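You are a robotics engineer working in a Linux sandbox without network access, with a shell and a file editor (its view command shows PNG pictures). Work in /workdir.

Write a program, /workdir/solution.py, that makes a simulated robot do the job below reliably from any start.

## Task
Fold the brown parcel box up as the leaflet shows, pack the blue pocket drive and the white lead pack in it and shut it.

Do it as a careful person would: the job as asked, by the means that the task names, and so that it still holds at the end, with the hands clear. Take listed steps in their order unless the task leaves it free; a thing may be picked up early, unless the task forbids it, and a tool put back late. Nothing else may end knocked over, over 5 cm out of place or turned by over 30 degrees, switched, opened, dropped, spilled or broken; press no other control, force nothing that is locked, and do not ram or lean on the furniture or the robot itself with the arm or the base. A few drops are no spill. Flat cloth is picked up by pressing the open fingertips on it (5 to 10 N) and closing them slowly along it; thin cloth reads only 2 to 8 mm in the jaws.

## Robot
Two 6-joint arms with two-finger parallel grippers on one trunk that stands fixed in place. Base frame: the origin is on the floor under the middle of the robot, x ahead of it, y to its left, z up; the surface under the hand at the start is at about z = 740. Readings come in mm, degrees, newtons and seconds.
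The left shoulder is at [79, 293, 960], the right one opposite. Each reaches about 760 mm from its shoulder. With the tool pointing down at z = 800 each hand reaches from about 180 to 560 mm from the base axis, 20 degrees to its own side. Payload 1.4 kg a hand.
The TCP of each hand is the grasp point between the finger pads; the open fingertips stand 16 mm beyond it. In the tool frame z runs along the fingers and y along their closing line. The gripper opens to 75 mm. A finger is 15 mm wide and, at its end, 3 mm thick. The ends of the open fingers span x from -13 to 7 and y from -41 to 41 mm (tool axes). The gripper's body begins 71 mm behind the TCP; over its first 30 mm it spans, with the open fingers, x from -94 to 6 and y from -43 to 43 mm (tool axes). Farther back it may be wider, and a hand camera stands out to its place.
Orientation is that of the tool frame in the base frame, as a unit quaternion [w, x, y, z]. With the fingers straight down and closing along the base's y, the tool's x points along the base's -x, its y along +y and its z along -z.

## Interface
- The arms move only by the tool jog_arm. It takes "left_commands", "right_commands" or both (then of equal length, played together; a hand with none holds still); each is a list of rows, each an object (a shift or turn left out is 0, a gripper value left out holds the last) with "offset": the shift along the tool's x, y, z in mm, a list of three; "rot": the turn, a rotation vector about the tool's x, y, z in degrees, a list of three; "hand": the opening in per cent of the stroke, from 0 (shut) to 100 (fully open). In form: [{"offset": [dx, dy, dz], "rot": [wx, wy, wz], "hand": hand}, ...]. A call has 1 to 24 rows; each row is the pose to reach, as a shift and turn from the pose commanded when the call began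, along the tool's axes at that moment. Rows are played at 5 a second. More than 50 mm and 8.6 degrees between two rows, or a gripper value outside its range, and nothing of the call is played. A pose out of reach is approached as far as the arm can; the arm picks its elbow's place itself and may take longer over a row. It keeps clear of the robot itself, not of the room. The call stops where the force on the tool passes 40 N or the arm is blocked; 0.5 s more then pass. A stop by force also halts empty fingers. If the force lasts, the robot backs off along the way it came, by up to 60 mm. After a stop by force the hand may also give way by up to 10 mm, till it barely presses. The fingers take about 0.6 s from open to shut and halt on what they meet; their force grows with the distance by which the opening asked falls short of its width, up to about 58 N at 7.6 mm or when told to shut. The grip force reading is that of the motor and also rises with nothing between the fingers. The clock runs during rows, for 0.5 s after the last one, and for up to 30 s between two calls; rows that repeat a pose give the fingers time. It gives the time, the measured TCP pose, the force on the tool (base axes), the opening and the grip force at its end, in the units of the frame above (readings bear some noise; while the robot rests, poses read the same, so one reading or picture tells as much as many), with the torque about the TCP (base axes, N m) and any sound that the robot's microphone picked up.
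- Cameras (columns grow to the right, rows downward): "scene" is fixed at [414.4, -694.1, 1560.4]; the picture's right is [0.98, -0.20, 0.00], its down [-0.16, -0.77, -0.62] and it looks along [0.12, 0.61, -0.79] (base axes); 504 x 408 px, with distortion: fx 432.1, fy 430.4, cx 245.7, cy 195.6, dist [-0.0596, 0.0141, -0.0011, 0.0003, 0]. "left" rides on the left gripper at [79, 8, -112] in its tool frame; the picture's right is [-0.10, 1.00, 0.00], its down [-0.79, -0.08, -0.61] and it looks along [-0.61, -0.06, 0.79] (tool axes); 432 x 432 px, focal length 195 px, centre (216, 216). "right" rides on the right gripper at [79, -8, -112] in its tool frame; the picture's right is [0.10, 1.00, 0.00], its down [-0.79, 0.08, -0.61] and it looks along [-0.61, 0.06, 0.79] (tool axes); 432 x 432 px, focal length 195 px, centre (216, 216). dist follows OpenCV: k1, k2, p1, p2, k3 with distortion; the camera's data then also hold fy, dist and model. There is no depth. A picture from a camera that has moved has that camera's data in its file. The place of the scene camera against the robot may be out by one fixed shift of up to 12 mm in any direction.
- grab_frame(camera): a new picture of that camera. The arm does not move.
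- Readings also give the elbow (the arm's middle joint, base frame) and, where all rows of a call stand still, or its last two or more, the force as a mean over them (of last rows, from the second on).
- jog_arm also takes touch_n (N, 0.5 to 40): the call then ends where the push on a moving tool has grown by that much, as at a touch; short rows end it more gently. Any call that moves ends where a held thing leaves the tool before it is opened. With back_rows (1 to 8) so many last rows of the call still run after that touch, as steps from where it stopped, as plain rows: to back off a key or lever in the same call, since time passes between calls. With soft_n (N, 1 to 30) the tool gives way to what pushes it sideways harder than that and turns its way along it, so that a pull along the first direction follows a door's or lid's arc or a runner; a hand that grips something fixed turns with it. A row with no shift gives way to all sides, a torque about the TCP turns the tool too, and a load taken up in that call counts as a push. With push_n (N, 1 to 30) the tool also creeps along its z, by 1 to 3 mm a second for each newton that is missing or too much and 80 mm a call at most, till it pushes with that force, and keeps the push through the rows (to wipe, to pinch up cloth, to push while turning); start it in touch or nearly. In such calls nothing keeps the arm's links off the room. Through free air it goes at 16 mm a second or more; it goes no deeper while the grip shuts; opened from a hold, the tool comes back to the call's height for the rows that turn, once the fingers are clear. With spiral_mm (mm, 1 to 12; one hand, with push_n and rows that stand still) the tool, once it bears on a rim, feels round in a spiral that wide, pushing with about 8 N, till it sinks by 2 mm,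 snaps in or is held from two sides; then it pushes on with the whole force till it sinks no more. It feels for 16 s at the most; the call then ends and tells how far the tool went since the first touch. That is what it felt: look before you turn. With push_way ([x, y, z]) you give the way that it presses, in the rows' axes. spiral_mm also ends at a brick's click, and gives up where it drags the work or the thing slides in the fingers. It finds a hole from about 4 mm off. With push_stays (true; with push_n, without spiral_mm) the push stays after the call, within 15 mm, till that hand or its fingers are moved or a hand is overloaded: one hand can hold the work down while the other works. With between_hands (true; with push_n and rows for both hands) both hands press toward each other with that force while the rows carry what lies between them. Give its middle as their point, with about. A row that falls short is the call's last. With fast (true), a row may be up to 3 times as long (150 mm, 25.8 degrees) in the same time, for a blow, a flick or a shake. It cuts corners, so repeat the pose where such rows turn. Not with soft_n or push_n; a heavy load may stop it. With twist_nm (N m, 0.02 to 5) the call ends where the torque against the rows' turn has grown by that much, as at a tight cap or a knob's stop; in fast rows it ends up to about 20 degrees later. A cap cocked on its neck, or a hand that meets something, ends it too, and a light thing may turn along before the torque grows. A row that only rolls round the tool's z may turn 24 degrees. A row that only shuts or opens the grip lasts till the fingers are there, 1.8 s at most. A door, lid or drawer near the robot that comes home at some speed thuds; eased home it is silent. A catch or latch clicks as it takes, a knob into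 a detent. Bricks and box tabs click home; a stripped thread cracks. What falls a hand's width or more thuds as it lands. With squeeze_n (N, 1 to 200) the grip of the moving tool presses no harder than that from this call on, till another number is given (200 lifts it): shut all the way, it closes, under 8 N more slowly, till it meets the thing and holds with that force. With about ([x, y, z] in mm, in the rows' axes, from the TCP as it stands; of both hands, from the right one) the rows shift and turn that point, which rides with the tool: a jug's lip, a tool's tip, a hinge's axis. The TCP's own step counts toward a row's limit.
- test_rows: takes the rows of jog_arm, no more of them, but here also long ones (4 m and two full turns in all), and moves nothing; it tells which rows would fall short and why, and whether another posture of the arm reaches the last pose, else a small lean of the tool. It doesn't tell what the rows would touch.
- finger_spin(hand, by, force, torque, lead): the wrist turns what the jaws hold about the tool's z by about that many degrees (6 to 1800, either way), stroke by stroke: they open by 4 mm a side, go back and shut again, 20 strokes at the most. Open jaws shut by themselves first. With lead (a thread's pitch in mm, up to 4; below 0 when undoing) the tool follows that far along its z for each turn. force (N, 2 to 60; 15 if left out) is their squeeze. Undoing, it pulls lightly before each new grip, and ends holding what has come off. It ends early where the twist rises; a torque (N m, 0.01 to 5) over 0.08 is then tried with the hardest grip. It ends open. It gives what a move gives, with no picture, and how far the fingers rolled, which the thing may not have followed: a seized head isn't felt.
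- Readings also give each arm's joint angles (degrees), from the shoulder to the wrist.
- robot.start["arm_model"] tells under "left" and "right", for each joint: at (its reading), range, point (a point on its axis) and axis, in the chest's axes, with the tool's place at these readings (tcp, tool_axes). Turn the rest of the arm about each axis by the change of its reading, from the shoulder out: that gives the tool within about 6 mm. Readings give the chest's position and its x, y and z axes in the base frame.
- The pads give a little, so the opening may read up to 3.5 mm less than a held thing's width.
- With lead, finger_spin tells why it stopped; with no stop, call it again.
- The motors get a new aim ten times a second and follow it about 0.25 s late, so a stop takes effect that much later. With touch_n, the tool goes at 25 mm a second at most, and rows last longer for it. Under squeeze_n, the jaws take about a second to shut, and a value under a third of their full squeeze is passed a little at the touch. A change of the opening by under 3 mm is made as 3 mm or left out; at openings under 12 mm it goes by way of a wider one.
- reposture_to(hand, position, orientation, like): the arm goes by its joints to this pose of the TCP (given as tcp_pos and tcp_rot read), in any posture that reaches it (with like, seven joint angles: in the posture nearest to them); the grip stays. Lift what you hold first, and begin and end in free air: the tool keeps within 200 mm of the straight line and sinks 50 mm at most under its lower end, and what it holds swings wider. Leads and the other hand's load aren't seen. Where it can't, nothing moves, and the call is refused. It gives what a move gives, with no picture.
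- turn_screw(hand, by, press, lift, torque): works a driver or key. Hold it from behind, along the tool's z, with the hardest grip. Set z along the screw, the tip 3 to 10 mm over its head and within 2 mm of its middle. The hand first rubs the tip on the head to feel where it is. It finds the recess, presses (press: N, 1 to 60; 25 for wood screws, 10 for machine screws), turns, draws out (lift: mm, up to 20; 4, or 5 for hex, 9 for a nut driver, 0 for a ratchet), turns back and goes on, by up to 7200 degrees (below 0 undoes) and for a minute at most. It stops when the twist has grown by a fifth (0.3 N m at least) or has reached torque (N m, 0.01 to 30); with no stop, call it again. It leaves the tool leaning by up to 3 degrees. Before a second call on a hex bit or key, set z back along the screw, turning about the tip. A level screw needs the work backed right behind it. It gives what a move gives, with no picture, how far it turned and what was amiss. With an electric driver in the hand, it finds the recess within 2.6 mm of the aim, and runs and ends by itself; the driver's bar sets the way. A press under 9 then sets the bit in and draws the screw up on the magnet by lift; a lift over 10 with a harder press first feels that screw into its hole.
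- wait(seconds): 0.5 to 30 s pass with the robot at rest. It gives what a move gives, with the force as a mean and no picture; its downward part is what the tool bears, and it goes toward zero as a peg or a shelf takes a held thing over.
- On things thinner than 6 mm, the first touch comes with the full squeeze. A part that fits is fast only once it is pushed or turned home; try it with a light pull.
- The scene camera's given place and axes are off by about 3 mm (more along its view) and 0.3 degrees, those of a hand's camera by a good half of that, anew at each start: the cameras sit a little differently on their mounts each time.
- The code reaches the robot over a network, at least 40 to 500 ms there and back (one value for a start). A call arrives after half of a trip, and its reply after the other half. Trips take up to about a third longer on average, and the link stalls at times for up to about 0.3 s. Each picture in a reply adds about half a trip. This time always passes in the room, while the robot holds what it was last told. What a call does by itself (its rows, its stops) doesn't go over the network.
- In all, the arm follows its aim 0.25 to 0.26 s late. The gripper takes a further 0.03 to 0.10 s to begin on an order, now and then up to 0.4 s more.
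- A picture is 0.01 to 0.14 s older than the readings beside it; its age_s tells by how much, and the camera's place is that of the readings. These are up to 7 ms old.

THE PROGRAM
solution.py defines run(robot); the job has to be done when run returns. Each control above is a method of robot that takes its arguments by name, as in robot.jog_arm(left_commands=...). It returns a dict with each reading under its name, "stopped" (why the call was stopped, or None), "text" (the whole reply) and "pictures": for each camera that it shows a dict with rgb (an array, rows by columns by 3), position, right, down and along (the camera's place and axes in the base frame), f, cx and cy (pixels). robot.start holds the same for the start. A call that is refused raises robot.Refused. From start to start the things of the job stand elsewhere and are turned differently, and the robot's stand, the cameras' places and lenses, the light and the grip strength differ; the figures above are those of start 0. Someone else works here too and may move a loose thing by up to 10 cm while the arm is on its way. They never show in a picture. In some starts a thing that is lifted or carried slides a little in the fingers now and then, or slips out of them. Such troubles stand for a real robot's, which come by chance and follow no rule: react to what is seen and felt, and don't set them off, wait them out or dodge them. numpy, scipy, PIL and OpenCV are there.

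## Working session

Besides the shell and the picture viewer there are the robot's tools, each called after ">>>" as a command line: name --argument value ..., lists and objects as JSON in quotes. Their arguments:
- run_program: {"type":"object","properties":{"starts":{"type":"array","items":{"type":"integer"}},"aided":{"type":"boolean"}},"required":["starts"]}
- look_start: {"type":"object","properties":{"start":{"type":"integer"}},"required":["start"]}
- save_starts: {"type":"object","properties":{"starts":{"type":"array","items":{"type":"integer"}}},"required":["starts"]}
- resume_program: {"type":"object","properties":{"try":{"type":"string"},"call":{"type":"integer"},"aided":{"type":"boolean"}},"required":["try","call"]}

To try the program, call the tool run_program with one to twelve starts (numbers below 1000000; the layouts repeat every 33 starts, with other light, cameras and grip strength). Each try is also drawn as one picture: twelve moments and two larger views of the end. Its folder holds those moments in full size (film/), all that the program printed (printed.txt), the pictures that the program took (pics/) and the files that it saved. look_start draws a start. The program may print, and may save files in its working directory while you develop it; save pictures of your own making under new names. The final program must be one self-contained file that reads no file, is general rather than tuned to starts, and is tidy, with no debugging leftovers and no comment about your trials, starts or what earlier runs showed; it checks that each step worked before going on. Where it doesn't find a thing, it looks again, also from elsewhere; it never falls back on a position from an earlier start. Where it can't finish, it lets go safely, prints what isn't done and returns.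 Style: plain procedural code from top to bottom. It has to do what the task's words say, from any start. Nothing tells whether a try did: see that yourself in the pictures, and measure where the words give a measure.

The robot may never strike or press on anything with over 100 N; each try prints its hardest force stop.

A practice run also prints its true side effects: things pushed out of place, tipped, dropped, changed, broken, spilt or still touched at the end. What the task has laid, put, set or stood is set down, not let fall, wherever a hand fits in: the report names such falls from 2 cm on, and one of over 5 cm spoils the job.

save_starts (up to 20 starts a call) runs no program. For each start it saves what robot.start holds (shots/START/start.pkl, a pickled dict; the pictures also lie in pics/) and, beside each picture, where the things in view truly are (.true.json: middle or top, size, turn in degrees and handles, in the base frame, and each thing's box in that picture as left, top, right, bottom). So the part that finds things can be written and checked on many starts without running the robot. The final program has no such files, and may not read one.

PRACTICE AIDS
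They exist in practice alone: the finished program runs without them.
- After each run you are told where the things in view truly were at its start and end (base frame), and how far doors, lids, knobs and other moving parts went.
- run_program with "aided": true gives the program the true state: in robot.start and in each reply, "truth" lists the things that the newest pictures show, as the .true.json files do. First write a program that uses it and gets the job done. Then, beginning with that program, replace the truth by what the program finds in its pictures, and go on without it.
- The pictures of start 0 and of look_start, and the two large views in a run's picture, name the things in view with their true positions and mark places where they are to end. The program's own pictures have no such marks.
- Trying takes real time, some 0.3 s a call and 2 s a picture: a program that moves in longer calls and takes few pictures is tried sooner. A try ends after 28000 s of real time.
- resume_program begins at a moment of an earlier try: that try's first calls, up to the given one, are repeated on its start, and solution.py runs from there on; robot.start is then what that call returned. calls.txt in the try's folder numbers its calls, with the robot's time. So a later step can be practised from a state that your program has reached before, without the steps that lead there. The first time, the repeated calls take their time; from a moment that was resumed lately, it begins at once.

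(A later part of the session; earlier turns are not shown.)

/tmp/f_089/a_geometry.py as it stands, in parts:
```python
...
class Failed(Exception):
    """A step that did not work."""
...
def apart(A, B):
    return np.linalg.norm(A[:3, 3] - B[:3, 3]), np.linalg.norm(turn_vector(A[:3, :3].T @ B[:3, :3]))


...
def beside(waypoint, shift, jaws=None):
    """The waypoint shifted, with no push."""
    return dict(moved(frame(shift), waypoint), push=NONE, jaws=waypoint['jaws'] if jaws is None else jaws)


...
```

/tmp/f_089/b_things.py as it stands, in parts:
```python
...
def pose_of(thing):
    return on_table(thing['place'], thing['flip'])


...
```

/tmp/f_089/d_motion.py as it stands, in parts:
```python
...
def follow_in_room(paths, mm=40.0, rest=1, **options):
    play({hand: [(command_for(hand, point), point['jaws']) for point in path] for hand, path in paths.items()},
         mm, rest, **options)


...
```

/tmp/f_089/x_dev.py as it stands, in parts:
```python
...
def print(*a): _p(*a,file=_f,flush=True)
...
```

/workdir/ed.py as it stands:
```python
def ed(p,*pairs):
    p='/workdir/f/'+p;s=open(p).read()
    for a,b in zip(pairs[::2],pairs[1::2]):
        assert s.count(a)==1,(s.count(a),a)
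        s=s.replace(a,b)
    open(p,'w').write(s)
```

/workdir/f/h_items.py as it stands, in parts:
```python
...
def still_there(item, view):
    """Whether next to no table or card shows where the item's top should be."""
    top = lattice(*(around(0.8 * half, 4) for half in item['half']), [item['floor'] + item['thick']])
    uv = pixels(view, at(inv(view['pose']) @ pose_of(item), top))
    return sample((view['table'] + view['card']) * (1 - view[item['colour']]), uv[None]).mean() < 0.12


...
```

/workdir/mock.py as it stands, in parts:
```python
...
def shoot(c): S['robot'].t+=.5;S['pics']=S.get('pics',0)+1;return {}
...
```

>>> resume_program --try "091_start165" --call 472 --aided true

```text
start 165: the program ran to its end; ended at 1228 s after 107 calls; force stops 2, the hardest at 40 N; side effects: none; picture: runs/094_start165/film.png
truly, at the start (base frame, mm): brown parcel box middle [527.0, -114.0, 741.0], turned 167.0 degrees; blue pocket drive middle [673.0, 95.0, 748.0], turned -155.0 degrees; brown parcel box inside top [527.0, -115.0, 743.0], turned 167.0 degrees; white lead pack middle [490.0, 202.0, 750.0], turned -130.0 degrees; brown parcel box right lid wing middle [385.0, -297.0, 741.0], turned to 0.0 degrees (shut 90.0, open 0.0); brown parcel box lid flap middle [460.0, -410.0, 741.0], turned to 0.0 degrees (shut 90.0, open 0.0); brown parcel box right front ear middle [445.0, 15.0, 741.0], turned to -0.0 degrees (shut 90.0, open 0.0); brown parcel box lid middle [482.0, -316.0, 741.0], turned to 0.0 degrees (shut 90.0, open 0.0); brown parcel box right back ear middle [398.0, -193.0, 741.0], turned to 0.0 degrees (shut 90.0, open 0.0); brown parcel box right side middle [421.0, -90.0, 741.0], turned to 0.0 degrees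 (shut 90.0, open 0.0); brown parcel box inner wall middle [562.0, 44.0, 741.0], turned to 0.0 degrees (shut 90.0, open 0.0); brown parcel box wall top middle [556.0, 17.0, 741.0], turned to -0.0 degrees (shut 90.0, open 0.0); brown parcel box front wall middle [550.0, -10.0, 741.0], turned to -0.0 degrees (shut 90.0, open 0.0); brown parcel box left lid wing middle [577.0, -340.0, 741.0], turned to 0.0 degrees (shut 90.0, open 0.0); brown parcel box back wall middle [504.0, -217.0, 741.0], turned to -0.0 degrees (shut 90.0, open 0.0)
truly, at the end (base frame, mm): brown parcel box back wall middle [402.0, -139.0, 766.0], turned to 87.9 degrees (shut 90.0, open 0.0); brown parcel box wall top middle [401.0, 22.0, 791.0], turned to 87.4 degrees (shut 90.0, open 0.0); brown parcel box front wall middle [401.0, 25.0, 766.0], turned to 89.4 degrees (shut 90.0, open 0.0); brown parcel box inner wall middle [401.0, 18.0, 767.0], turned to 91.8 degrees (shut 90.0, open 0.0); brown parcel box lid flap middle [401.0, 14.0, 771.0], turned to 87.7 degrees (shut 90.0, open 0.0); brown parcel box lid middle [401.0, -63.0, 791.0], turned to 92.0 degrees (shut 90.0, open 0.0); brown parcel box right side middle [317.0, -57.0, 766.0], turned to 89.3 degrees (shut 90.0, open 0.0)
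truly, parts that move: brown parcel box right lid wing turns from 90 (shut) to 0 (open) degrees: 0 at the start, 0 to 135.9 on the way, 90.1 at the end; brown parcel box lid flap turns from 90 (shut) to 0 (open) degrees: 0 at the start, 0 to 137.3 on the way, 87.7 at the end; brown parcel box right front ear turns from 90 (shut) to 0 (open) degrees: -0 at the start, -1.9 to 172 on the way, 89.6 at the end; brown parcel box lid turns from 90 (shut) to 0 (open) degrees: 0 at the start, -1.8 to 92 on the way, 92 at the end; brown parcel box right back ear turns from 90 (shut) to 0 (open) degrees: 0 at the start, -1.8 to 169.3 on the way, 92.7 at the end; brown parcel box right side turns from 90 (shut) to 0 (open) degrees: 0 at the start, 0 to 135.7 on the way, 89.3 at the end; brown parcel box inner wall turns from 90 (shut) to 0 (open) degrees: 0 at the start, 0 to 111.3 on the way, 91.8 at the end; brown parcel box wall top turns from 90 (shut) to 0 (open) degrees: -0 at the start, -0.1 to 93.9 on the way, 87.4 at the end
```

```bash
cd /workdir; cut -c1-200 runs/094_start165/out.txt | tail -60; cut -c1-200 runs/093_start153/out.txt | tail -30
```

```text
== 7 pack_items call 473 t 1020.1 B30 be+:92 be-:97 fl53 F89 fe+:90 fe-:90 I92 s+:89 s-:89 T88 w+:90
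475 t1021 look [401 -57 180] err [-0.4 -1.5  0.3] 
478 follow lead pack 20 False [488. 200. 140.] [array([ 484.,  251., -146.,   25.,   90.])]
478 follow lead pack 50.0 False [488. 200. 140.] [array([ 484.,  251., -146.,   25.,   90.])]
Packing the lead pack: the lead pack lay elsewhere.
485 t1042 look [401 -56 180] err [ 0.  -0.4  0.5] 
487 follow lead pack 20 False [488. 240. 125.] [array([ 484.,  251., -146.,   25.,   90.])]
487 follow lead pack 50.0 False [488. 240. 125.] [array([ 484.,  251., -146.,   25.,   90.])]
494 t1052 look [401 -57 180] err [-0.2 -0.5  0.5] 
497 follow lead pack 20 False [488. 236. 125.] [array([ 484.,  251., -146.,   25.,   90.])]
497 follow lead pack 50.0 True [480.9 247.5 124.6] [array([ 484.,  251., -146.,   25.,   90.])]
Packing the lead pack: the lead pack lay elsewhere.
507 t1079 look [401 -57 181] err [ 0.1 -0.7  0.5] 
508 follow lead pack 20 False [508. 216. 125.] [array([ 509.,  216., -144.,   10.,  180.])]
508 follow lead pack 50.0 False [508. 216. 125.] [array([ 509.,  216., -144.,   10.,  180.])]
513 t1087 look [401 -57 180] err [ 0.1 -0.6  0.5] 
516 follow lead pack 20 True [506.2 213.3 125.8] [array([ 509.,  216., -144.,   10.,  180.])]
518 still lead pack True bg 0.00 own 0.83 [506.2 213.3 125.8] [array([ 509.,  216., -144.,   10.,  180.])]
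520 still lead pack True bg 0.00 own 0.31 [506.2 213.3 125.8] [array([ 509.,  216., -144.,   10.,  180.])]
527 t1113 look [401 -57 180] err [ 0.  -0.6  0.4] 
528 follow lead pack 20 True [436.6 -61.    0.4] [array([437., -59.,  90.,  13., 180.])]
530 follow pocket drive 17 True [674.2  87.7 115.1] [array([ 673.,   95., -155.,    8.,    0.])]
538 follow pocket drive 17 True [575.4 138.9 114.1] [array([ 576.,  142., -156.,    8.,    0.])]
540 t1138 look [401 -57 180] err [ 0.2 -0.8  0.5] 
543 follow pocket drive 17 True [578.7 143.4 114.1] [array([ 576.,  142., -156.,    8.,    0.])]
545 still pocket drive True bg 0.00 own 1.00 [578.7 143.4 114.1] [array([ 576.,  142., -156.,    8.,    0.])]
547 still pocket drive True bg 0.00 own 1.00 [578.7 143.4 114.1] [array([ 576.,  142., -156.,    8.,    0.])]
554 t1164 look [400 -57 180] err [-0.7 -1.5  0.3] 
556 follow pocket drive 17 True [364.7 -61.2  -1.7] [array([366., -55.,  90.,  11.,   0.])]
== 8 shut_lid call 556 t 1165.5 B30 be+:92 be-:97 fl53 F89 fe+:90 fe-:90 I92 s+:89 s-:89 T88 w+:90 w-:91
560 t1171 look [402 -55 181] err [0.7 0.7 0.5] B=27(30) L=2(-0)
577 t1222 look [402 -57 181] err [ 0.9 -0.4  0.6] L=91(92)
END t 1227.9 B88 be+:93 be-:93 fl88 F89 fe+:90 fe-:90 I92 L92 s+:89 s-:89 T87 w+:90 w-:91 {'brown': array([ 401.,  -57., -180.,    1.,    0.]), 'blue ': array([366., -55.,  90.,  11.,   0.]), 'white':
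real 256
54 follow lead pack 20 True [432.7 113.8  38.6] [array([435., 114., 129.,  10.,   0.])]
56 still lead pack True bg 0.00 own 0.33 [432.7 113.8  38.6] [array([435., 114., 129.,  10.,   0.])]
58 still lead pack True bg 0.00 own 0.16 [432.7 113.8  38.6] [array([435., 114., 129.,  10.,   0.])]
63 follow pocket drive 17 True [574.9  35.3  81.9] [array([573.,  36., -12.,   8.,   0.])]
71 follow pocket drive 17 True [554.   63.   77.3] [array([553.,  66., -13.,   8.,   0.])]
73 follow pocket drive 17 True [553.1  60.9  76. ] [array([553.,  66., -13.,   8.,   0.])]
75 follow pocket drive 17 True [553.2  61.   75.9] [array([553.,  66., -13.,   8.,   0.])]
76 follow pocket drive 17 True [553.2  60.9  76.4] [array([553.,  66., -13.,   8.,   0.])]
77 follow pocket drive 17 True [553.   61.   76.4] [array([553.,  66., -13.,   8.,   0.])]
grip pocket drive: the pocket drive cannot be reached.
78 follow pocket drive 17 True [553.2  61.   76.4] [array([553.,  66., -13.,   8.,   0.])]
79 follow pocket drive 17 True [553.2  61.1  76.2] [array([553.,  66., -13.,   8.,   0.])]
80 follow pocket drive 17 True [553.   61.   76.4] [array([553.,  66., -13.,   8.,   0.])]
81 follow pocket drive 17 True [553.1  61.   76.2] [array([553.,  66., -13.,   8.,   0.])]
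82 follow pocket drive 17 True [553.3  61.1  76.4] [array([553.,  66., -13.,   8.,   0.])]
grip pocket drive: the pocket drive cannot be reached.
83 follow pocket drive 17 True [553.3  61.   76.2] [array([553.,  66., -13.,   8.,   0.])]
84 follow pocket drive 17 True [553.3  61.1  76.6] [array([553.,  66., -13.,   8.,   0.])]
85 follow pocket drive 17 True [553.2  61.1  76.3] [array([553.,  66., -13.,   8.,   0.])]
86 follow pocket drive 17 True [553.1  61.1  76.2] [array([553.,  66., -13.,   8.,   0.])]
87 follow pocket drive 17 True [553.   61.2  76. ] [array([553.,  66., -13.,   8.,   0.])]
grip pocket drive: the pocket drive cannot be reached.
88 follow pocket drive 17 True [553.1  61.1  76.2] [array([553.,  66., -13.,   8.,   0.])]
89 follow pocket drive 17 True [553.2  61.2  76.3] [array([553.,  66., -13.,   8.,   0.])]
90 follow pocket drive 17 True [553.1  61.2  76.1] [array([553.,  66., -13.,   8.,   0.])]
91 follow pocket drive 17 True [553.2  61.2  76.1] [array([553.,  66., -13.,   8.,   0.])]
92 follow pocket drive 17 True [553.2  61.1  76.4] [array([553.,  66., -13.,   8.,   0.])]
grip pocket drive: the pocket drive cannot be reached.
FAILED grip pocket drive did not work 
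real 250
```

View /workdir/runs/094_start165/film.png

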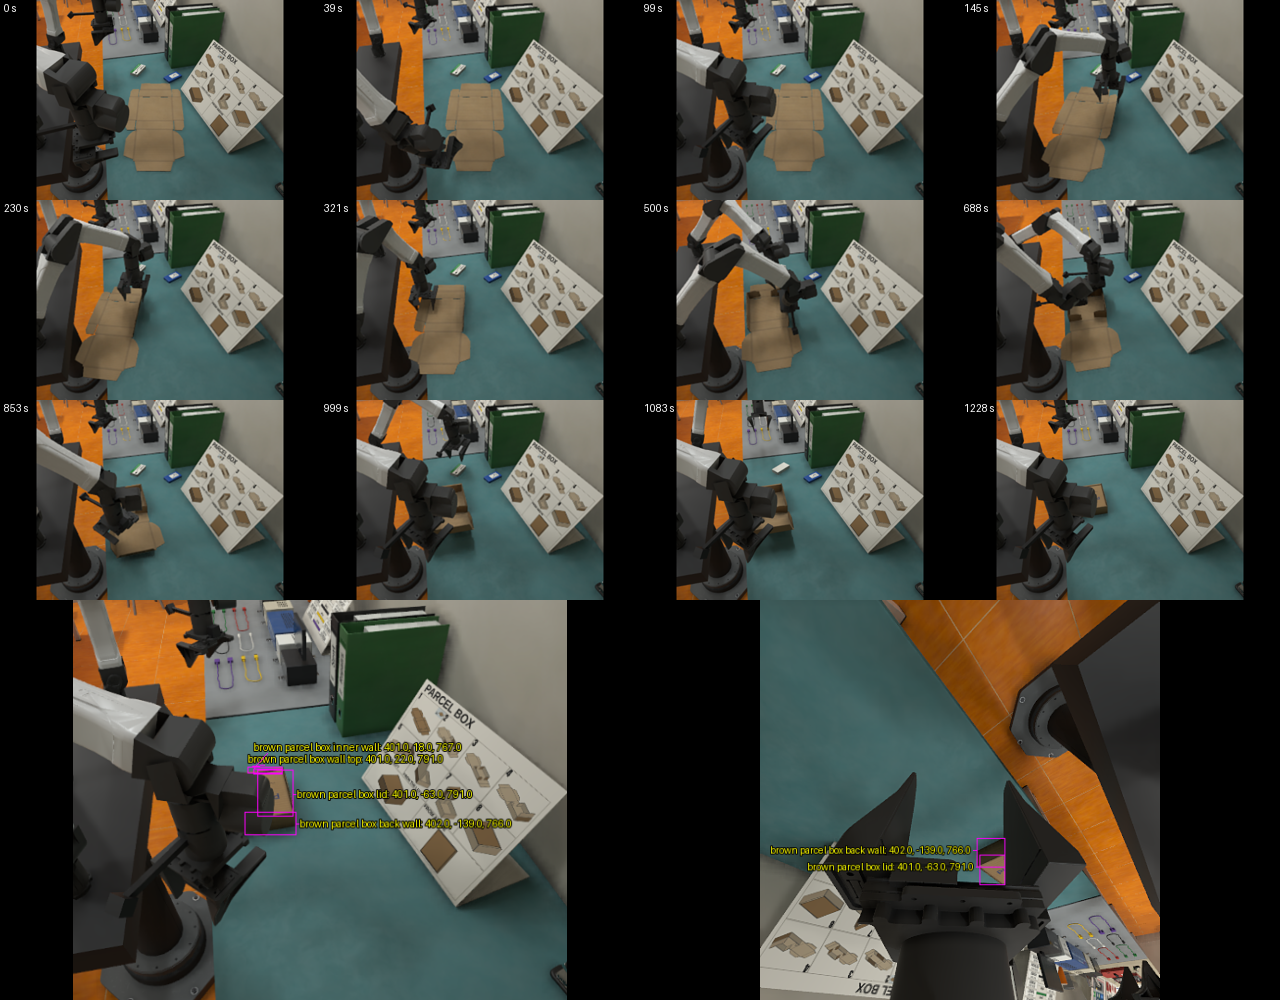

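```bash
cd /workdir; cat f/z_run.py; python3 mk.py final; wc solution.py; awk 'length>120' solution.py | wc -l; cp solution.py /tmp/final_095.py; rm -rf /tmp/f_095; cp -r f /tmp/f_095; diff /tmp/final_089.py solution.py | head -150; python3 -m pyflakes solution.py 2>&1 | head
```

```text
# ---------------------------------------------------------------- the job

def begin(robot):
    cameras = {name: new_view(picture)['pose'] for name, picture in robot.start['pictures'].items()}
    poses = {hand: read_pose(robot.start, hand) for hand in HANDS}
    S.clear()
    S.update(robot=robot, reply=robot.start, command=poses, jaws={hand: OPEN for hand in HANDS})
    S.update(trail=[], adrift=set(), clicks=0, stops=0, wary=0, carrying=False)
    S.update(calibrated=False, fit={hand: ARM_MEAN for hand in HANDS}, views=[], air=np.full(CELLS, 999.0))
    S['camera'] = {'scene': cameras['scene'], **{hand: inv(poses[hand]) @ cameras[hand] for hand in HANDS}}
    S['box'] = new_box()
    S['items'] = [new_item('lead pack', 'white', 100, 50, 20), new_item('pocket drive', 'blue', 98, 54, 17)]


def look_around():
    until('Calibrating the arms', lambda: S['calibrated'], calibrate, 3)
    survey()
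    S['box']['flip'] = 1.0 if cos(S['box']['place'][2]) < 0 else -1.0
    S['front hand'], S['back hand'] = HANDS[::int(S['box']['flip'])]


def clear_the_table():
    jobs = [ear_needs(end, s) for end in MARK for s in MARK] + [front_needs()]
    choose_home(jobs)
    zone = np.vstack([swept_points(job) for job in jobs])
    zone = at(on_table(S['home'], S['box']['flip']), zone[zone[:, 2] < 30])
    for item in sorted(S['items'], key=lambda item: item['place'][0]):
        set_aside(item, zone)


def fold_sides():
    fold_alone('side-', 81.5, 14)
    fold_alone('side+', 81.5, 14)


def fold_ears():
    for end in (-1, 1):
        for s in (1, -1):
            fold_ear(end, s)


def fold_flap_and_wings():
    fold_alone('flap', 55, 10)
    fold_alone('wing+', 88.5, 14)
    fold_alone('wing-', 88.5, 14)


def pack_items():
    for item, s in zip(S['items'], (-1, 1)):
        pack_item(item, s)


STEPS = [look_around, clear_the_table, fold_sides, fold_ears, fold_front, fold_flap_and_wings, raise_back, pack_items,
         shut_lid]


def run(robot):
    begin(robot)
    for k, step in enumerate(STEPS):
        try:
            step()
        except Failed as trouble:
            print(f'Stopped: {trouble}. Not done:', ', '.join(left.__name__.replace('_', ' ') for left in STEPS[k:]))
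            break
    else:
        print('The box is folded, packed and shut.')
    for hand in HANDS:
        with suppress(Failed):
            park(hand)
 2047 12549 95808 solution.py
0
1769a1770,1812
> def still_there(item, view):
>     """Whether next to no table or card shows where the item's top should be."""
>     top = lattice(*(around(0.8 * half, 4) for half in item['half']), [item['floor'] + item['thick']])
>     uv = pixels(view, at(inv(view['pose']) @ pose_of(item), top))
>     return sample((view['table'] + view['card']) * (1 - view[item['colour']]), uv[None]).mean() < 0.12
> 
> 
> def points_but(item):
>     """Points of the box and of the other item, in the room."""
>     return np.vstack([at(pose_of(thing), points_of(thing)) for thing in [S['box']] + S['items'] if thing is not item])
> 
> 
> def lay_flat(item, view):
>     """If the view shows the item standing on its edge, a finger tips it over toward where there is more room."""
>     def room(s):
>         spot = at(T, (60 * s, 0, 0))
>         return min(np.linalg.norm(points_but(item) - spot, axis=1).min(), charted('footing', spot))
> 
>     width, length = 2 * item['half']
>     upright = dict(new_item(item['name'], item['colour'], length, item['thick'], width), place=item['place'])
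>     if not follow_item(upright, view):
>         return
>     T = pose_of(upright)
>     s = max(MARK, key=room)
>     _, hand, side, lean = choose_grip(upright)
>     path = [moved(T, touch((x * s, 0, z), tool_axes(side * Y, lean), OPEN, way=-s * X))
>             for x, z in ((-23, 90), (-23, 36), (15, 36), (15, 90))]
>     park(other(hand))
>     rise(hand, free_height())
>     travel(hand, above(hand, path[0], free_height()))
>     follow_in_room({hand: path}, 12)
>     forget_trail(hand)
> 
> 
> def check_item(item, view):
>     """Whether the view shows the item lying flat; if not, it is laid flat where need be, and searched for."""
>     if follow_item(item, view):
>         return True
>     lay_flat(item, view)
>     find_item(item)
>     return False
> 
> 
1773,1775c1816
<     view = view_from(hand, pose_of(item)[:3, 3] + 20 * SIDE[hand] * Y, SIDE[hand] * Y, free_height())
<     if not follow_item(item, view):
<         find_item(item)
---
>     check_item(item, view_from(hand, pose_of(item)[:3, 3] + 20 * SIDE[hand] * Y, SIDE[hand] * Y, free_height()))
1786c1827
<     others = np.vstack([at(pose_of(thing), points_of(thing)) for thing in [S['box']] + S['items'] if thing is not item])
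---
>     others = points_but(item)
1813c1854
<     """Comes over the item, looks where it lies now, and takes it."""
---
>     """Comes over the item, looks where it lies now, and takes it if it is still there as the fingers come down."""
1822,1823c1863
<         if not follow_item(item, shoot(hand)):
<             find_item(item)
---
>         if not check_item(item, shoot(hand)):
1830c1870,1873
<     follow_in_room({hand: [beside(grip, z * Z) for z in (60, 35, 35, 15, 4, 0)]}, 30)
---
>     for heights in ((60, 35, 25), (15, 4, 0)):
>         follow_in_room({hand: [beside(grip, z * Z) for z in heights]}, 30)
>         if not still_there(item, shoot(hand)):
>             raise Failed(f"the {item['name']} was no longer under the fingers")
1898c1941
<     until(f"Setting the {item['name']} aside", done, act, 4)
---
>     until(f"Setting the {item['name']} aside", done, act, 6)
1918,1919c1961
<             if not follow_item(item, view_of_box(hand, y)):
<                 find_item(item)
---
>             check_item(item, view_of_box(hand, y))
1934c1976
<     until(f"Packing the {item['name']}", done, act, 5)
---
>     until(f"Packing the {item['name']}", done, act, 7)
python3.13: No module named pyflakes
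```

```bash
cd /workdir; grep -n "def apart" -A6 f/*.py; grep -n "def new_item" -A12 f/*.py
PYTHONPATH=. python3 - <<'E'
from ed import ed
ed('h_items.py', '''    for heights in ((60, 35, 25), (15, 4, 0)):
        follow_in_room({hand: [beside(grip, z * Z) for z in heights]}, 30)
        if not still_there(item, shoot(hand)):
            raise Failed(''', '''    found_again = apart(pose_of(item), item.get('missed at', np.eye(4)))[0] < 8
    for heights in ((60, 35, 25), (15, 4, 0)):
        follow_in_room({hand: [beside(grip, z * Z) for z in heights]}, 30)
        if not (found_again or still_there(item, shoot(hand))):
            item['missed at'] = pose_of(item)
            raise Failed(''')
E
grep -n "def take" -A32 f/h_items.py; python3 mk.py >/dev/null; (timeout 150 python3 mock.py 54 2>&1 | tail -5 | cut -c1-200)
```

```text
f/a_geometry.py:83:def apart(A, B):
f/a_geometry.py-84-    return np.linalg.norm(A[:3, 3] - B[:3, 3]), np.linalg.norm(turn_vector(A[:3, :3].T @ B[:3, :3]))
f/a_geometry.py-85-
f/a_geometry.py-86-
f/a_geometry.py-87-def on_table(places, flip=1.0):
f/a_geometry.py-88-    """Frames on the table for places (x, y, heading); a flip of -1 mirrors the frame's x."""
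f/a_geometry.py-89-    x, y, heading = np.moveaxis(np.asarray(places, float), -1, 0)
f/b_things.py:63:def new_item(name, colour, length, width, height):
f/b_things.py-64-    outline = both_halves([(width / 2, -length / 2), (width / 2, length / 2)])
f/b_things.py-65-    item = new_thing(name, colour, height, {'body': (None, None, None, outline)})
f/b_things.py-66-    return dict(item, half=np.array([width, length]) / 2)
f/b_things.py-67-
f/b_things.py-68-
f/b_things.py-69-def pose_of(thing):
f/b_things.py-70-    return on_table(thing['place'], thing['flip'])
f/b_things.py-71-
f/b_things.py-72-
f/b_things.py-73-def panel_frames(thing, angles):
f/b_things.py-74-    """The frames of the panels' mid-planes in the thing's frame, for crease angles in degrees (0 is flat)."""
f/b_things.py-75-    frames = {}
117:def take(item, hand, side, lean):
118-    """Comes over the item, looks where it lies now, and takes it if it is still there as the fingers come down."""
119-    grip = grip_on(item, side, lean)
120-    park(other(hand))
121-    for _ in range(3):
122-        aim = pose_of(item)
123-        over = moved(aim, beside(grip, 80 * Z, OPEN))
124-        rise(hand, free_height())
125-        travel(hand, above(hand, over, free_height()))
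126-        follow_in_room({hand: [over]})
127-        if not check_item(item, shoot(hand)):
128-            raise Failed(f"the {item['name']} lay elsewhere")
129-        if apart(aim, pose_of(item))[0] < 15:
130-            break
131-    grip = moved(pose_of(item), grip)
132-    if reach_margin(hand, grip['pose']) < 0:
133-        raise Failed(f"the {item['name']} lay out of that grip's reach")
134-    found_again = apart(pose_of(item), item.get('missed at', np.eye(4)))[0] < 8
135-    for heights in ((60, 35, 25), (15, 4, 0)):
136-        follow_in_room({hand: [beside(grip, z * Z) for z in heights]}, 30)
137-        if not (found_again or still_there(item, shoot(hand))):
138-            item['missed at'] = pose_of(item)
139-            raise Failed(f"the {item['name']} was no longer under the fingers")
140-    follow_in_room({hand: [dict(grip, jaws=0)] * 6}, squeeze_n=25)
141-    if not -6 < S['reply'][hand + '_finger_gap'] - 2 * item['half'][0] < 3:
142-        raise Failed(f"the {item['name']} is not rightly in the fingers")
143-
144-
145-def item_way(item, hand, grip, goal):
146-    """Waypoints that carry the gripped item to just over the goal, level, and no higher than what it passes needs."""
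147-    start = pose_of(item)
148-    spin = bearing(*(goal[:3, :3] @ start[:3, :3].T)[1::-1, 0])
149-    shares = np.linspace(0, 1, int(np.linalg.norm(goal[:2, 3] - start[:2, 3]) / 20) + 6)
54 |1 move_[410 210 45] pull_[472 105 75] move_[275 180 30] home[388 -84 180] |2 |3 carry[388 -84 180] |4 |5 |6 |7 move_[425 -88 0] move_[353 -88 0] |8  t 1135 pics 102 cpu 10
rss 133
```

```bash
cd /workdir; python3 mk.py final; awk 'length>120' solution.py | wc -l; python3 -c "import ast;ast.parse(open('solution.py').read());import solution;print('ok')"; grep -n "truth\|open(\|pickle\|RESUMES" solution.py | head; cp solution.py /tmp/final_095.py; rm -rf /tmp/f_095; cp -r f /tmp/f_095
```

```text
0
ok
```

>>> run_program --starts '[166,167,168,169,170,171,172,173,174,175,176,198]'

```text
start 166: the program ran to its end; ended at 1363 s after 620 calls; force stops 1, the hardest at 40 N; side effects: none; picture: runs/095_start166/film.png
truly, at the start (base frame, mm): brown parcel box middle [473.0, -213.0, 741.0], turned 170.0 degrees; blue pocket drive middle [705.0, 28.0, 748.0], turned -50.0 degrees; brown parcel box inside top [473.0, -214.0, 743.0], turned 170.0 degrees; white lead pack middle [517.0, 82.0, 750.0], turned 52.0 degrees; brown parcel box lid flap middle [421.0, -512.0, 741.0], turned to 0.0 degrees (shut 90.0, open 0.0); brown parcel box right lid wing middle [340.0, -403.0, 741.0], turned to 0.0 degrees (shut 90.0, open 0.0); brown parcel box lid middle [438.0, -417.0, 741.0], turned to 0.0 degrees (shut 90.0, open 0.0); brown parcel box right back ear middle [348.0, -298.0, 741.0], turned to 0.0 degrees (shut 90.0, open 0.0); brown parcel box left lid wing middle [534.0, -437.0, 741.0], turned to 0.0 degrees (shut 90.0, open 0.0); brown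 parcel box back wall middle [455.0, -317.0, 741.0], turned to -0.0 degrees (shut 90.0, open 0.0); brown parcel box left back ear middle [562.0, -335.0, 741.0], turned to 0.0 degrees (shut 90.0, open 0.0); brown parcel box right side middle [366.0, -194.0, 741.0], turned to 0.0 degrees (shut 90.0, open 0.0)
truly, at the end (base frame, mm): brown parcel box wall top middle [447.0, 62.0, 791.0], turned to 87.1 degrees (shut 90.0, open 0.0); brown parcel box front wall middle [447.0, 66.0, 766.0], turned to 89.4 degrees (shut 90.0, open 0.0); brown parcel box back wall middle [447.0, -98.0, 766.0], turned to 88.6 degrees (shut 90.0, open 0.0); brown parcel box right side middle [363.0, -16.0, 766.0], turned to 89.9 degrees (shut 90.0, open 0.0)
truly, parts that move: brown parcel box lid flap turns from 90 (shut) to 0 (open) degrees: 0 at the start, 0 to 135.9 on the way, 87.5 at the end; brown parcel box right lid wing turns from 90 (shut) to 0 (open) degrees: 0 at the start, 0 to 140.7 on the way, 90 at the end; brown parcel box lid turns from 90 (shut) to 0 (open) degrees: 0 at the start, -0.5 to 92.4 on the way, 92.4 at the end; brown parcel box right back ear turns from 90 (shut) to 0 (open) degrees: 0 at the start, -0.9 to 171.2 on the way, 90 at the end; brown parcel box left lid wing turns from 90 (shut) to 0 (open) degrees: 0 at the start, 0 to 135.8 on the way, 90.6 at the end; brown parcel box back wall turns from 90 (shut) to 0 (open) degrees: -0 at the start, -1.5 to 90.6 on the way, 88.6 at the end; brown parcel box left back ear turns from 90 (shut) to 0 (open) degrees: 0 at the start, -0.5 to 172 on the way, 89.5 at the end; brown parcel box right side turns from 90 (shut) to 0 (open) degrees: 0 at the start, 0 to 129.7 on the way, 89.9 at the end
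Folding the side+: stopped in row 16 (right hand): the force on the tool passed its limit at 40 N (the readings are from after the stop); the commanded pose is now the measured one.
The box is folded, packed and shut.

start 167: the program ran to its end; ended at 1153 s after 529 calls; force stops 0; side effects: none; picture: runs/095_start167/film.png
truly, at the start (base frame, mm): brown parcel box middle [328.0, -24.0, 741.0], turned -169.0 degrees; blue pocket drive middle [448.0, 198.0, 748.0], turned -48.0 degrees; brown parcel box inside top [329.0, -25.0, 743.0], turned -169.0 degrees; white lead pack middle [318.0, 271.0, 750.0], turned 179.0 degrees; brown parcel box back wall middle [349.0, -128.0, 741.0], turned to -0.0 degrees (shut 90.0, open 0.0); brown parcel box right side middle [222.0, -45.0, 741.0], turned to 0.0 degrees (shut 90.0, open 0.0); brown parcel box right back ear middle [242.0, -148.0, 741.0], turned to 0.0 degrees (shut 90.0, open 0.0); brown parcel box left side middle [435.0, -3.0, 741.0], turned to 0.0 degrees (shut 90.0, open 0.0); brown parcel box left back ear middle [455.0, -106.0, 741.0], turned to 0.0 degrees (shut 90.0, open 0.0); brown parcel box front wall middle [308.0, 81.0, 741.0], turned to -0.0 degrees (shut 90.0, open 0.0); brown parcel box lid middle [368.0, -227.0, 741.0], turned to 0.0 degrees (shut 90.0, open 0.0); brown parcel box inner wall middle [297.0, 135.0, 741.0], turned to 0.0 degrees (shut 90.0, open 0.0); brown parcel box right front ear middle [201.0, 61.0, 741.0], turned to -0.0 degrees (shut 90.0, open 0.0); brown parcel box right lid wing middle [273.0, -249.0, 741.0], turned to 0.0 degrees (shut 90.0, open 0.0); brown parcel box wall top middle [302.0, 108.0, 741.0], turned to -0.0 degrees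 (shut 90.0, open 0.0); brown parcel box left front ear middle [414.0, 103.0, 741.0], turned to -0.0 degrees (shut 90.0, open 0.0)
truly, at the end (base frame, mm): brown parcel box back wall middle [381.0, -169.0, 766.0], turned to 87.6 degrees (shut 90.0, open 0.0); brown parcel box lid middle [387.0, -94.0, 791.0], turned to 92.2 degrees (shut 90.0, open 0.0); brown parcel box right lid wing middle [308.0, -84.0, 772.0], turned to 90.2 degrees (shut 90.0, open 0.0); brown parcel box right side middle [304.0, -80.0, 766.0], turned to 89.6 degrees (shut 90.0, open 0.0); brown parcel box left side middle [471.0, -94.0, 766.0], turned to 89.5 degrees (shut 90.0, open 0.0); leaflet middle [661.0, -233.0, 873.0], turned -101.0 degrees; ring binder middle [728.0, 410.0, 899.0], turned -90.0 degrees; brown parcel box wall top middle [394.0, -8.0, 791.0], turned to 87.8 degrees (shut 90.0, open 0.0); ring binder middle [731.0, 325.0, 899.0], turned -90.0 degrees; brown parcel box front wall middle [394.0, -5.0, 766.0], turned to 89.4 degrees (shut 90.0, open 0.0); brown parcel box inner wall middle [394.0, -12.0, 767.0], turned to 91.3 degrees (shut 90.0, open 0.0); brown parcel box lid flap middle [393.0, -17.0, 771.0], turned to 87.4 degrees (shut 90.0, open 0.0)
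truly, parts that move: brown parcel box back wall turns from 90 (shut) to 0 (open) degrees: -0 at the start, -0.2 to 90.6 on the way, 87.6 at the end; brown parcel box right side turns from 90 (shut) to 0 (open) degrees: 0 at the start, 0 to 134.8 on the way, 89.6 at the end; brown parcel box right back ear turns from 90 (shut) to 0 (open) degrees: 0 at the start, -1.3 to 172 on the way, 91.1 at the end; brown parcel box left side turns from 90 (shut) to 0 (open) degrees: 0 at the start, 0 to 136.3 on the way, 89.5 at the end; brown parcel box left back ear turns from 90 (shut) to 0 (open) degrees: 0 at the start, -2.3 to 172 on the way, 91.1 at the end; brown parcel box front wall turns from 90 (shut) to 0 (open) degrees: -0 at the start, -0 to 93.5 on the way, 89.4 at the end; brown parcel box lid turns from 90 (shut) to 0 (open) degrees: 0 at the start, -0.2 to 92.2 on the way, 92.2 at the end; brown parcel box inner wall turns from 90 (shut) to 0 (open) degrees: 0 at the start, -0.1 to 110.5 on the way, 91.3 at the end
The box is folded, packed and shut.

start 168: the program ran to its end; ended at 1335 s after 621 calls; force stops 2, the hardest at 52 N; side effects: none; picture: runs/095_start168/film.png
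truly, at the start (base frame, mm): brown parcel box middle [530.0, -216.0, 741.0], turned 19.0 degrees; blue pocket drive middle [510.0, 257.0, 748.0], turned -13.0 degrees; brown parcel box inside top [530.0, -214.0, 743.0], turned 19.0 degrees; white lead pack middle [362.0, 261.0, 750.0], turned 112.0 degrees; brown parcel box left lid wing middle [369.0, -48.0, 741.0], turned to 0.0 degrees (shut 90.0, open 0.0); brown parcel box lid flap middle [433.0, 72.0, 741.0], turned to 0.0 degrees (shut 90.0, open 0.0); brown parcel box left front ear middle [462.0, -353.0, 741.0], turned to -0.0 degrees (shut 90.0, open 0.0); brown parcel box lid middle [464.0, -20.0, 741.0], turned to 0.0 degrees (shut 90.0, open 0.0); brown parcel box left side middle [427.0, -251.0, 741.0], turned to 0.0 degrees (shut 90.0, open 0.0); brown parcel box left back ear middle [393.0, -151.0, 741.0], turned to 0.0 degrees (shut 90.0, open 0.0); brown parcel box right lid wing middle [556.0, 15.0, 741.0], turned to 0.0 degrees (shut 90.0, open 0.0); brown parcel box back wall middle [496.0, -115.0, 741.0], turned to -0.0 degrees (shut 90.0, open 0.0); brown parcel box inner wall middle [582.0, -369.0, 741.0], turned to 0.0 degrees (shut 90.0, open 0.0); brown parcel box wall top middle [573.0, -343.0, 741.0], turned to -0.0 degrees (shut 90.0, open 0.0); brown parcel box front wall middle [564.0, -317.0, 741.0], turned to -0.0 degrees (shut 90.0, open 0.0)
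truly, at the end (base frame, mm): brown parcel box wall top middle [431.0, -189.0, 791.0], turned to 82.2 degrees (shut 90.0, open 0.0); brown parcel box front wall middle [431.0, -192.0, 766.0], turned to 89.5 degrees (shut 90.0, open 0.0); brown parcel box inner wall middle [431.0, -185.0, 767.0], turned to 96.8 degrees (shut 90.0, open 0.0); brown parcel box lid flap middle [430.0, -180.0, 769.0], turned to 86.8 degrees (shut 90.0, open 0.0); brown parcel box left side middle [340.0, -118.0, 766.0], turned to 90.0 degrees (shut 90.0, open 0.0); brown parcel box left lid wing middle [344.0, -114.0, 771.0], turned to 90.7 degrees (shut 90.0, open 0.0); brown parcel box lid middle [423.0, -103.0, 790.0], turned to 92.9 degrees (shut 90.0, open 0.0); brown parcel box right side middle [507.0, -102.0, 766.0], turned to 89.4 degrees (shut 90.0, open 0.0)
truly, parts that move: brown parcel box left lid wing turns from 90 (shut) to 0 (open) degrees: 0 at the start, 0 to 138.9 on the way, 90.7 at the end; brown parcel box lid flap turns from 90 (shut) to 0 (open) degrees: 0 at the start, 0 to 136.8 on the way, 86.8 at the end; brown parcel box left front ear turns from 90 (shut) to 0 (open) degrees: -0 at the start, -1.1 to 172 on the way, 89.6 at the end; brown parcel box lid turns from 90 (shut) to 0 (open) degrees: 0 at the start, -0.5 to 92.9 on the way, 92.9 at the end; brown parcel box left side turns from 90 (shut) to 0 (open) degrees: 0 at the start, 0 to 124.5 on the way, 90 at the end; brown parcel box left back ear turns from 90 (shut) to 0 (open) degrees: 0 at the start, -1.1 to 172 on the way, 90.1 at the end; brown parcel box right lid wing turns from 90 (shut) to 0 (open) degrees: 0 at the start, 0 to 138.7 on the way, 90.6 at the end; brown parcel box back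 wall turns from 90 (shut) to 0 (open) degrees: -0 at the start, -0.7 to 90.5 on the way, 87.5 at the end
Locking the front wall: stopped in row 16 (right hand): the force on the tool passed its limit at 41 N (the readings are from after the stop); the commanded pose is now the measured one.
Locking the front wall: stopped in row 11 (left hand): the arm was blocked; the commanded pose is now the measured one.
Packing the lead pack: the lead pack lay elsewhere.
The box is folded, packed and shut.

start 169: the program ran to its end; ended at 1035 s after 521 calls; force stops 3, the hardest at 45 N; side effects: none; picture: runs/095_start169/film.png
truly, at the start (base frame, mm): brown parcel box middle [347.0, -66.0, 741.0], turned -164.0 degrees; blue pocket drive middle [453.0, 267.0, 748.0], turned -146.0 degrees; brown parcel box inside top [348.0, -67.0, 743.0], turned -164.0 degrees; white lead pack middle [325.0, 302.0, 750.0], turned -8.0 degrees; brown parcel box right side middle [243.0, -95.0, 741.0], turned to 0.0 degrees (shut 90.0, open 0.0); brown parcel box back wall middle [376.0, -168.0, 741.0], turned to -0.0 degrees (shut 90.0, open 0.0); brown parcel box front wall middle [318.0, 36.0, 741.0], turned to -0.0 degrees (shut 90.0, open 0.0); brown parcel box right back ear middle [271.0, -197.0, 741.0], turned to 0.0 degrees (shut 90.0, open 0.0); brown parcel box left side middle [452.0, -36.0, 741.0], turned to 0.0 degrees (shut 90.0, open 0.0); brown parcel box right front ear middle [214.0, 8.0, 741.0], turned to -0.0 degrees (shut 90.0, open 0.0); brown parcel box wall top middle [311.0, 63.0, 741.0], turned to -0.0 degrees (shut 90.0, open 0.0); brown parcel box left back ear middle [480.0, -138.0, 741.0], turned to 0.0 degrees (shut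 90.0, open 0.0); brown parcel box inner wall middle [303.0, 90.0, 741.0], turned to 0.0 degrees (shut 90.0, open 0.0); brown parcel box left front ear middle [423.0, 67.0, 741.0], turned to -0.0 degrees (shut 90.0, open 0.0); brown parcel box lid middle [403.0, -265.0, 741.0], turned to 0.0 degrees (shut 90.0, open 0.0); brown parcel box right lid wing middle [310.0, -295.0, 741.0], turned to 0.0 degrees (shut 90.0, open 0.0)
truly, at the end (base frame, mm): brown parcel box back wall middle [382.0, -165.0, 766.0], turned to 88.8 degrees (shut 90.0, open 0.0); brown parcel box lid middle [384.0, -88.0, 788.0], turned to 92.7 degrees (shut 90.0, open 0.0); brown parcel box right lid wing middle [305.0, -84.0, 769.0], turned to 90.8 degrees (shut 90.0, open 0.0); brown parcel box right side middle [300.0, -80.0, 766.0], turned to 89.4 degrees (shut 90.0, open 0.0); brown parcel box wall top middle [386.0, -4.0, 791.0], turned to 88.4 degrees (shut 90.0, open 0.0); ring binder middle [728.0, 410.0, 899.0], turned -90.0 degrees; brown parcel box left side middle [469.0, -85.0, 766.0], turned to 89.4 degrees (shut 90.0, open 0.0); brown parcel box front wall middle [387.0, -1.0, 766.0], turned to 89.4 degrees (shut 90.0, open 0.0); ring binder middle [731.0, 325.0, 899.0], turned -90.0 degrees; brown parcel box inner wall middle [386.0, -8.0, 767.0], turned to 90.8 degrees (shut 90.0, open 0.0)
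truly, parts that move: brown parcel box right side turns from 90 (shut) to 0 (open) degrees: 0 at the start, 0 to 135 on the way, 89.4 at the end; brown parcel box back wall turns from 90 (shut) to 0 (open) degrees: -0 at the start, -0.5 to 90.5 on the way, 88.8 at the end; brown parcel box front wall turns from 90 (shut) to 0 (open) degrees: -0 at the start, -0 to 94.2 on the way, 89.4 at the end; brown parcel box right back ear turns from 90 (shut) to 0 (open) degrees: 0 at the start, -1.3 to 172 on the way, 89.5 at the end; brown parcel box left side turns from 90 (shut) to 0 (open) degrees: 0 at the start, 0 to 136.7 on the way, 89.4 at the end; brown parcel box right front ear turns from 90 (shut) to 0 (open) degrees: -0 at the start, -1.3 to 169 on the way, 89.6 at the end; brown parcel box wall top turns from 90 (shut) to 0 (open) degrees: -0 at the start, -0.1 to 97 on the way, 88.4 at the end; brown parcel box left back ear turns from 90 (shut) to 0 (open) degrees: 0 at the start, -1.4 to 172 on the way, 89.5 at the end
Folding the side-: stopped in row 4 (right hand): the force on the tool passed its limit at 40 N (the readings are from after the stop); the commanded pose is now the measured one.
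Locking the front wall: stopped in row 15 (left hand): the force on the tool passed its limit at 43 N (the readings are from after the stop); the commanded pose is now the measured one.
Packing the pocket drive: stopped in row 7 (left hand): the held thing left the tool; the commanded pose is now the measured one.
The box is folded, packed and shut.

start 170: the program ran to its end; ended at 976 s after 487 calls; force stops 0; side effects: none; picture: runs/095_start170/film.png
truly, at the start (base frame, mm): brown parcel box middle [442.0, -165.0, 741.0], turned 154.0 degrees; blue pocket drive middle [371.0, 80.0, 748.0], turned -137.0 degrees; brown parcel box inside top [441.0, -167.0, 743.0], turned 154.0 degrees; white lead pack middle [378.0, 275.0, 750.0], turned 163.0 degrees; brown parcel box right side middle [344.0, -118.0, 741.0], turned to 0.0 degrees (shut 90.0, open 0.0); brown parcel box right back ear middle [298.0, -213.0, 741.0], turned to 0.0 degrees (shut 90.0, open 0.0); brown parcel box back wall middle [396.0, -261.0, 741.0], turned to -0.0 degrees (shut 90.0, open 0.0); brown parcel box right front ear middle [392.0, -21.0, 741.0], turned to -0.0 degrees (shut 90.0, open 0.0); brown parcel box right lid wing middle [262.0, -311.0, 741.0], turned to 0.0 degrees (shut 90.0, open 0.0); brown parcel box front wall middle [489.0, -70.0, 741.0], turned to -0.0 degrees (shut 90.0, open 0.0); brown parcel box lid middle [351.0, -352.0, 741.0], turned to -0.0 degrees (shut 90.0, open 0.0); brown parcel box left side middle [540.0, -213.0, 741.0], turned to -0.0 degrees (shut 90.0, open 0.0); brown parcel box wall top middle [501.0, -45.0, 741.0], turned to -0.0 degrees (shut 90.0, open 0.0); brown parcel box left back ear middle [493.0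, -308.0, 741.0], turned to 0.0 degrees (shut 90.0, open 0.0); brown parcel box inner wall middle [513.0, -20.0, 741.0], turned to 0.0 degrees (shut 90.0, open 0.0); brown parcel box left front ear middle [587.0, -116.0, 741.0], turned to -0.0 degrees (shut 90.0, open 0.0)
truly, at the end (base frame, mm): brown parcel box back wall middle [396.0, -172.0, 766.0], turned to 87.5 degrees (shut 90.0, open 0.0); brown parcel box lid middle [398.0, -96.0, 789.0], turned to 93.8 degrees (shut 90.0, open 0.0); brown parcel box right lid wing middle [319.0, -91.0, 770.0], turned to 90.0 degrees (shut 90.0, open 0.0); brown parcel box right side middle [314.0, -87.0, 766.0], turned to 89.5 degrees (shut 90.0, open 0.0); brown parcel box left side middle [482.0, -92.0, 766.0], turned to 89.5 degrees (shut 90.0, open 0.0); brown parcel box wall top middle [401.0, -11.0, 791.0], turned to 87.6 degrees (shut 90.0, open 0.0); brown parcel box front wall middle [401.0, -7.0, 766.0], turned to 89.4 degrees (shut 90.0, open 0.0)
truly, parts that move: brown parcel box right side turns from 90 (shut) to 0 (open) degrees: 0 at the start, 0 to 134.7 on the way, 89.5 at the end; brown parcel box right back ear turns from 90 (shut) to 0 (open) degrees: 0 at the start, -1 to 172 on the way, 89.6 at the end; brown parcel box back wall turns from 90 (shut) to 0 (open) degrees: -0 at the start, -0.4 to 90.6 on the way, 87.5 at the end; brown parcel box right front ear turns from 90 (shut) to 0 (open) degrees: -0 at the start, -1 to 172 on the way, 89.6 at the end; brown parcel box right lid wing turns from 90 (shut) to 0 (open) degrees: 0 at the start, 0 to 132.7 on the way, 90 at the end; brown parcel box front wall turns from 90 (shut) to 0 (open) degrees: -0 at the start, -0 to 92.7 on the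 way, 89.4 at the end; brown parcel box lid turns from 90 (shut) to 0 (open) degrees: -0 at the start, -0.4 to 93.8 on the way, 93.8 at the end; brown parcel box left side turns from 90 (shut) to 0 (open) degrees: -0 at the start, -0 to 136.4 on the way, 89.5 at the end
The box is folded, packed and shut.

start 171: the program ran to its end; ended at 1146 s after 569 calls; force stops 2, the hardest at 48 N; side effects: none; picture: runs/095_start171/film.png
truly, at the start (base frame, mm): brown parcel box middle [520.0, -166.0, 741.0], turned 171.0 degrees; blue pocket drive middle [534.0, 242.0, 748.0], turned 31.0 degrees; brown parcel box inside top [520.0, -167.0, 743.0], turned 171.0 degrees; white lead pack middle [428.0, 55.0, 750.0], turned -154.0 degrees; brown parcel box right lid wing middle [391.0, -359.0, 741.0], turned to 0.0 degrees (shut 90.0, open 0.0); brown parcel box lid flap middle [474.0, -466.0, 741.0], turned to 0.0 degrees (shut 90.0, open 0.0); brown parcel box lid middle [489.0, -370.0, 741.0], turned to 0.0 degrees (shut 90.0, open 0.0); brown parcel box right back ear middle [397.0, -253.0, 741.0], turned to 0.0 degrees (shut 90.0, open 0.0); brown parcel box back wall middle [504.0, -271.0, 741.0], turned to -0.0 degrees (shut 90.0, open 0.0); brown parcel box left lid wing middle [586.0, -388.0, 741.0], turned to 0.0 degrees (shut 90.0, open 0.0); brown parcel box right side middle [413.0, -149.0, 741.0], turned to 0.0 degrees (shut 90.0, open 0.0)
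truly, at the end (base frame, mm): brown parcel box back wall middle [378.0, -165.0, 766.0], turned to 87.5 degrees (shut 90.0, open 0.0); brown parcel box lid middle [385.0, -89.0, 789.0], turned to 93.5 degrees (shut 90.0, open 0.0); brown parcel box right lid wing middle [306.0, -79.0, 770.0], turned to 89.3 degrees (shut 90.0, open 0.0); brown parcel box right side middle [302.0, -74.0, 766.0], turned to 89.4 degrees (shut 90.0, open 0.0); brown parcel box wall top middle [393.0, -4.0, 791.0], turned to 87.5 degrees (shut 90.0, open 0.0); brown parcel box left side middle [469.0, -90.0, 766.0], turned to 89.4 degrees (shut 90.0, open 0.0); brown parcel box front wall middle [393.0, -1.0, 766.0], turned to 89.4 degrees (shut 90.0, open 0.0); brown parcel box lid flap middle [392.0, -13.0, 768.0], turned to 86.2 degrees (shut 90.0, open 0.0)
truly, parts that move: brown parcel box right lid wing turns from 90 (shut) to 0 (open) degrees: 0 at the start, 0 to 136.8 on the way, 89.3 at the end; brown parcel box lid flap turns from 90 (shut) to 0 (open) degrees: 0 at the start, 0 to 115.2 on the way, 86.2 at the end; brown parcel box lid turns from 90 (shut) to 0 (open) degrees: 0 at the start, -0.3 to 93.5 on the way, 93.5 at the end; brown parcel box right back ear turns from 90 (shut) to 0 (open) degrees: 0 at the start, -3.6 to 172 on the way, 89.5 at the end; brown parcel box back wall turns from 90 (shut) to 0 (open) degrees: -0 at the start, -0.6 to 90.8 on the way, 87.5 at the end; brown parcel box left lid wing turns from 90 (shut) to 0 (open) degrees: 0 at the start, 0 to 137.2 on the way, 89.5 at the end; brown parcel box right side turns from 90 (shut) to 0 (open) degrees: 0 at the start, 0 to 136.7 on the way, 89.4 at the end; brown parcel box left back ear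 turns from 90 (shut) to 0 (open) degrees: 0 at the start, -3.6 to 172 on the way, 89.5 at the end
Shutting the lid: stopped in row 6 (right hand): the force on the tool passed its limit at 42 N (the readings are from after the stop); the commanded pose is now the measured one.
The box is folded, packed and shut.

start 172: the program ran to its end; ended at 1096 s after 524 calls; force stops 0; side effects: none; picture: runs/095_start172/film.png
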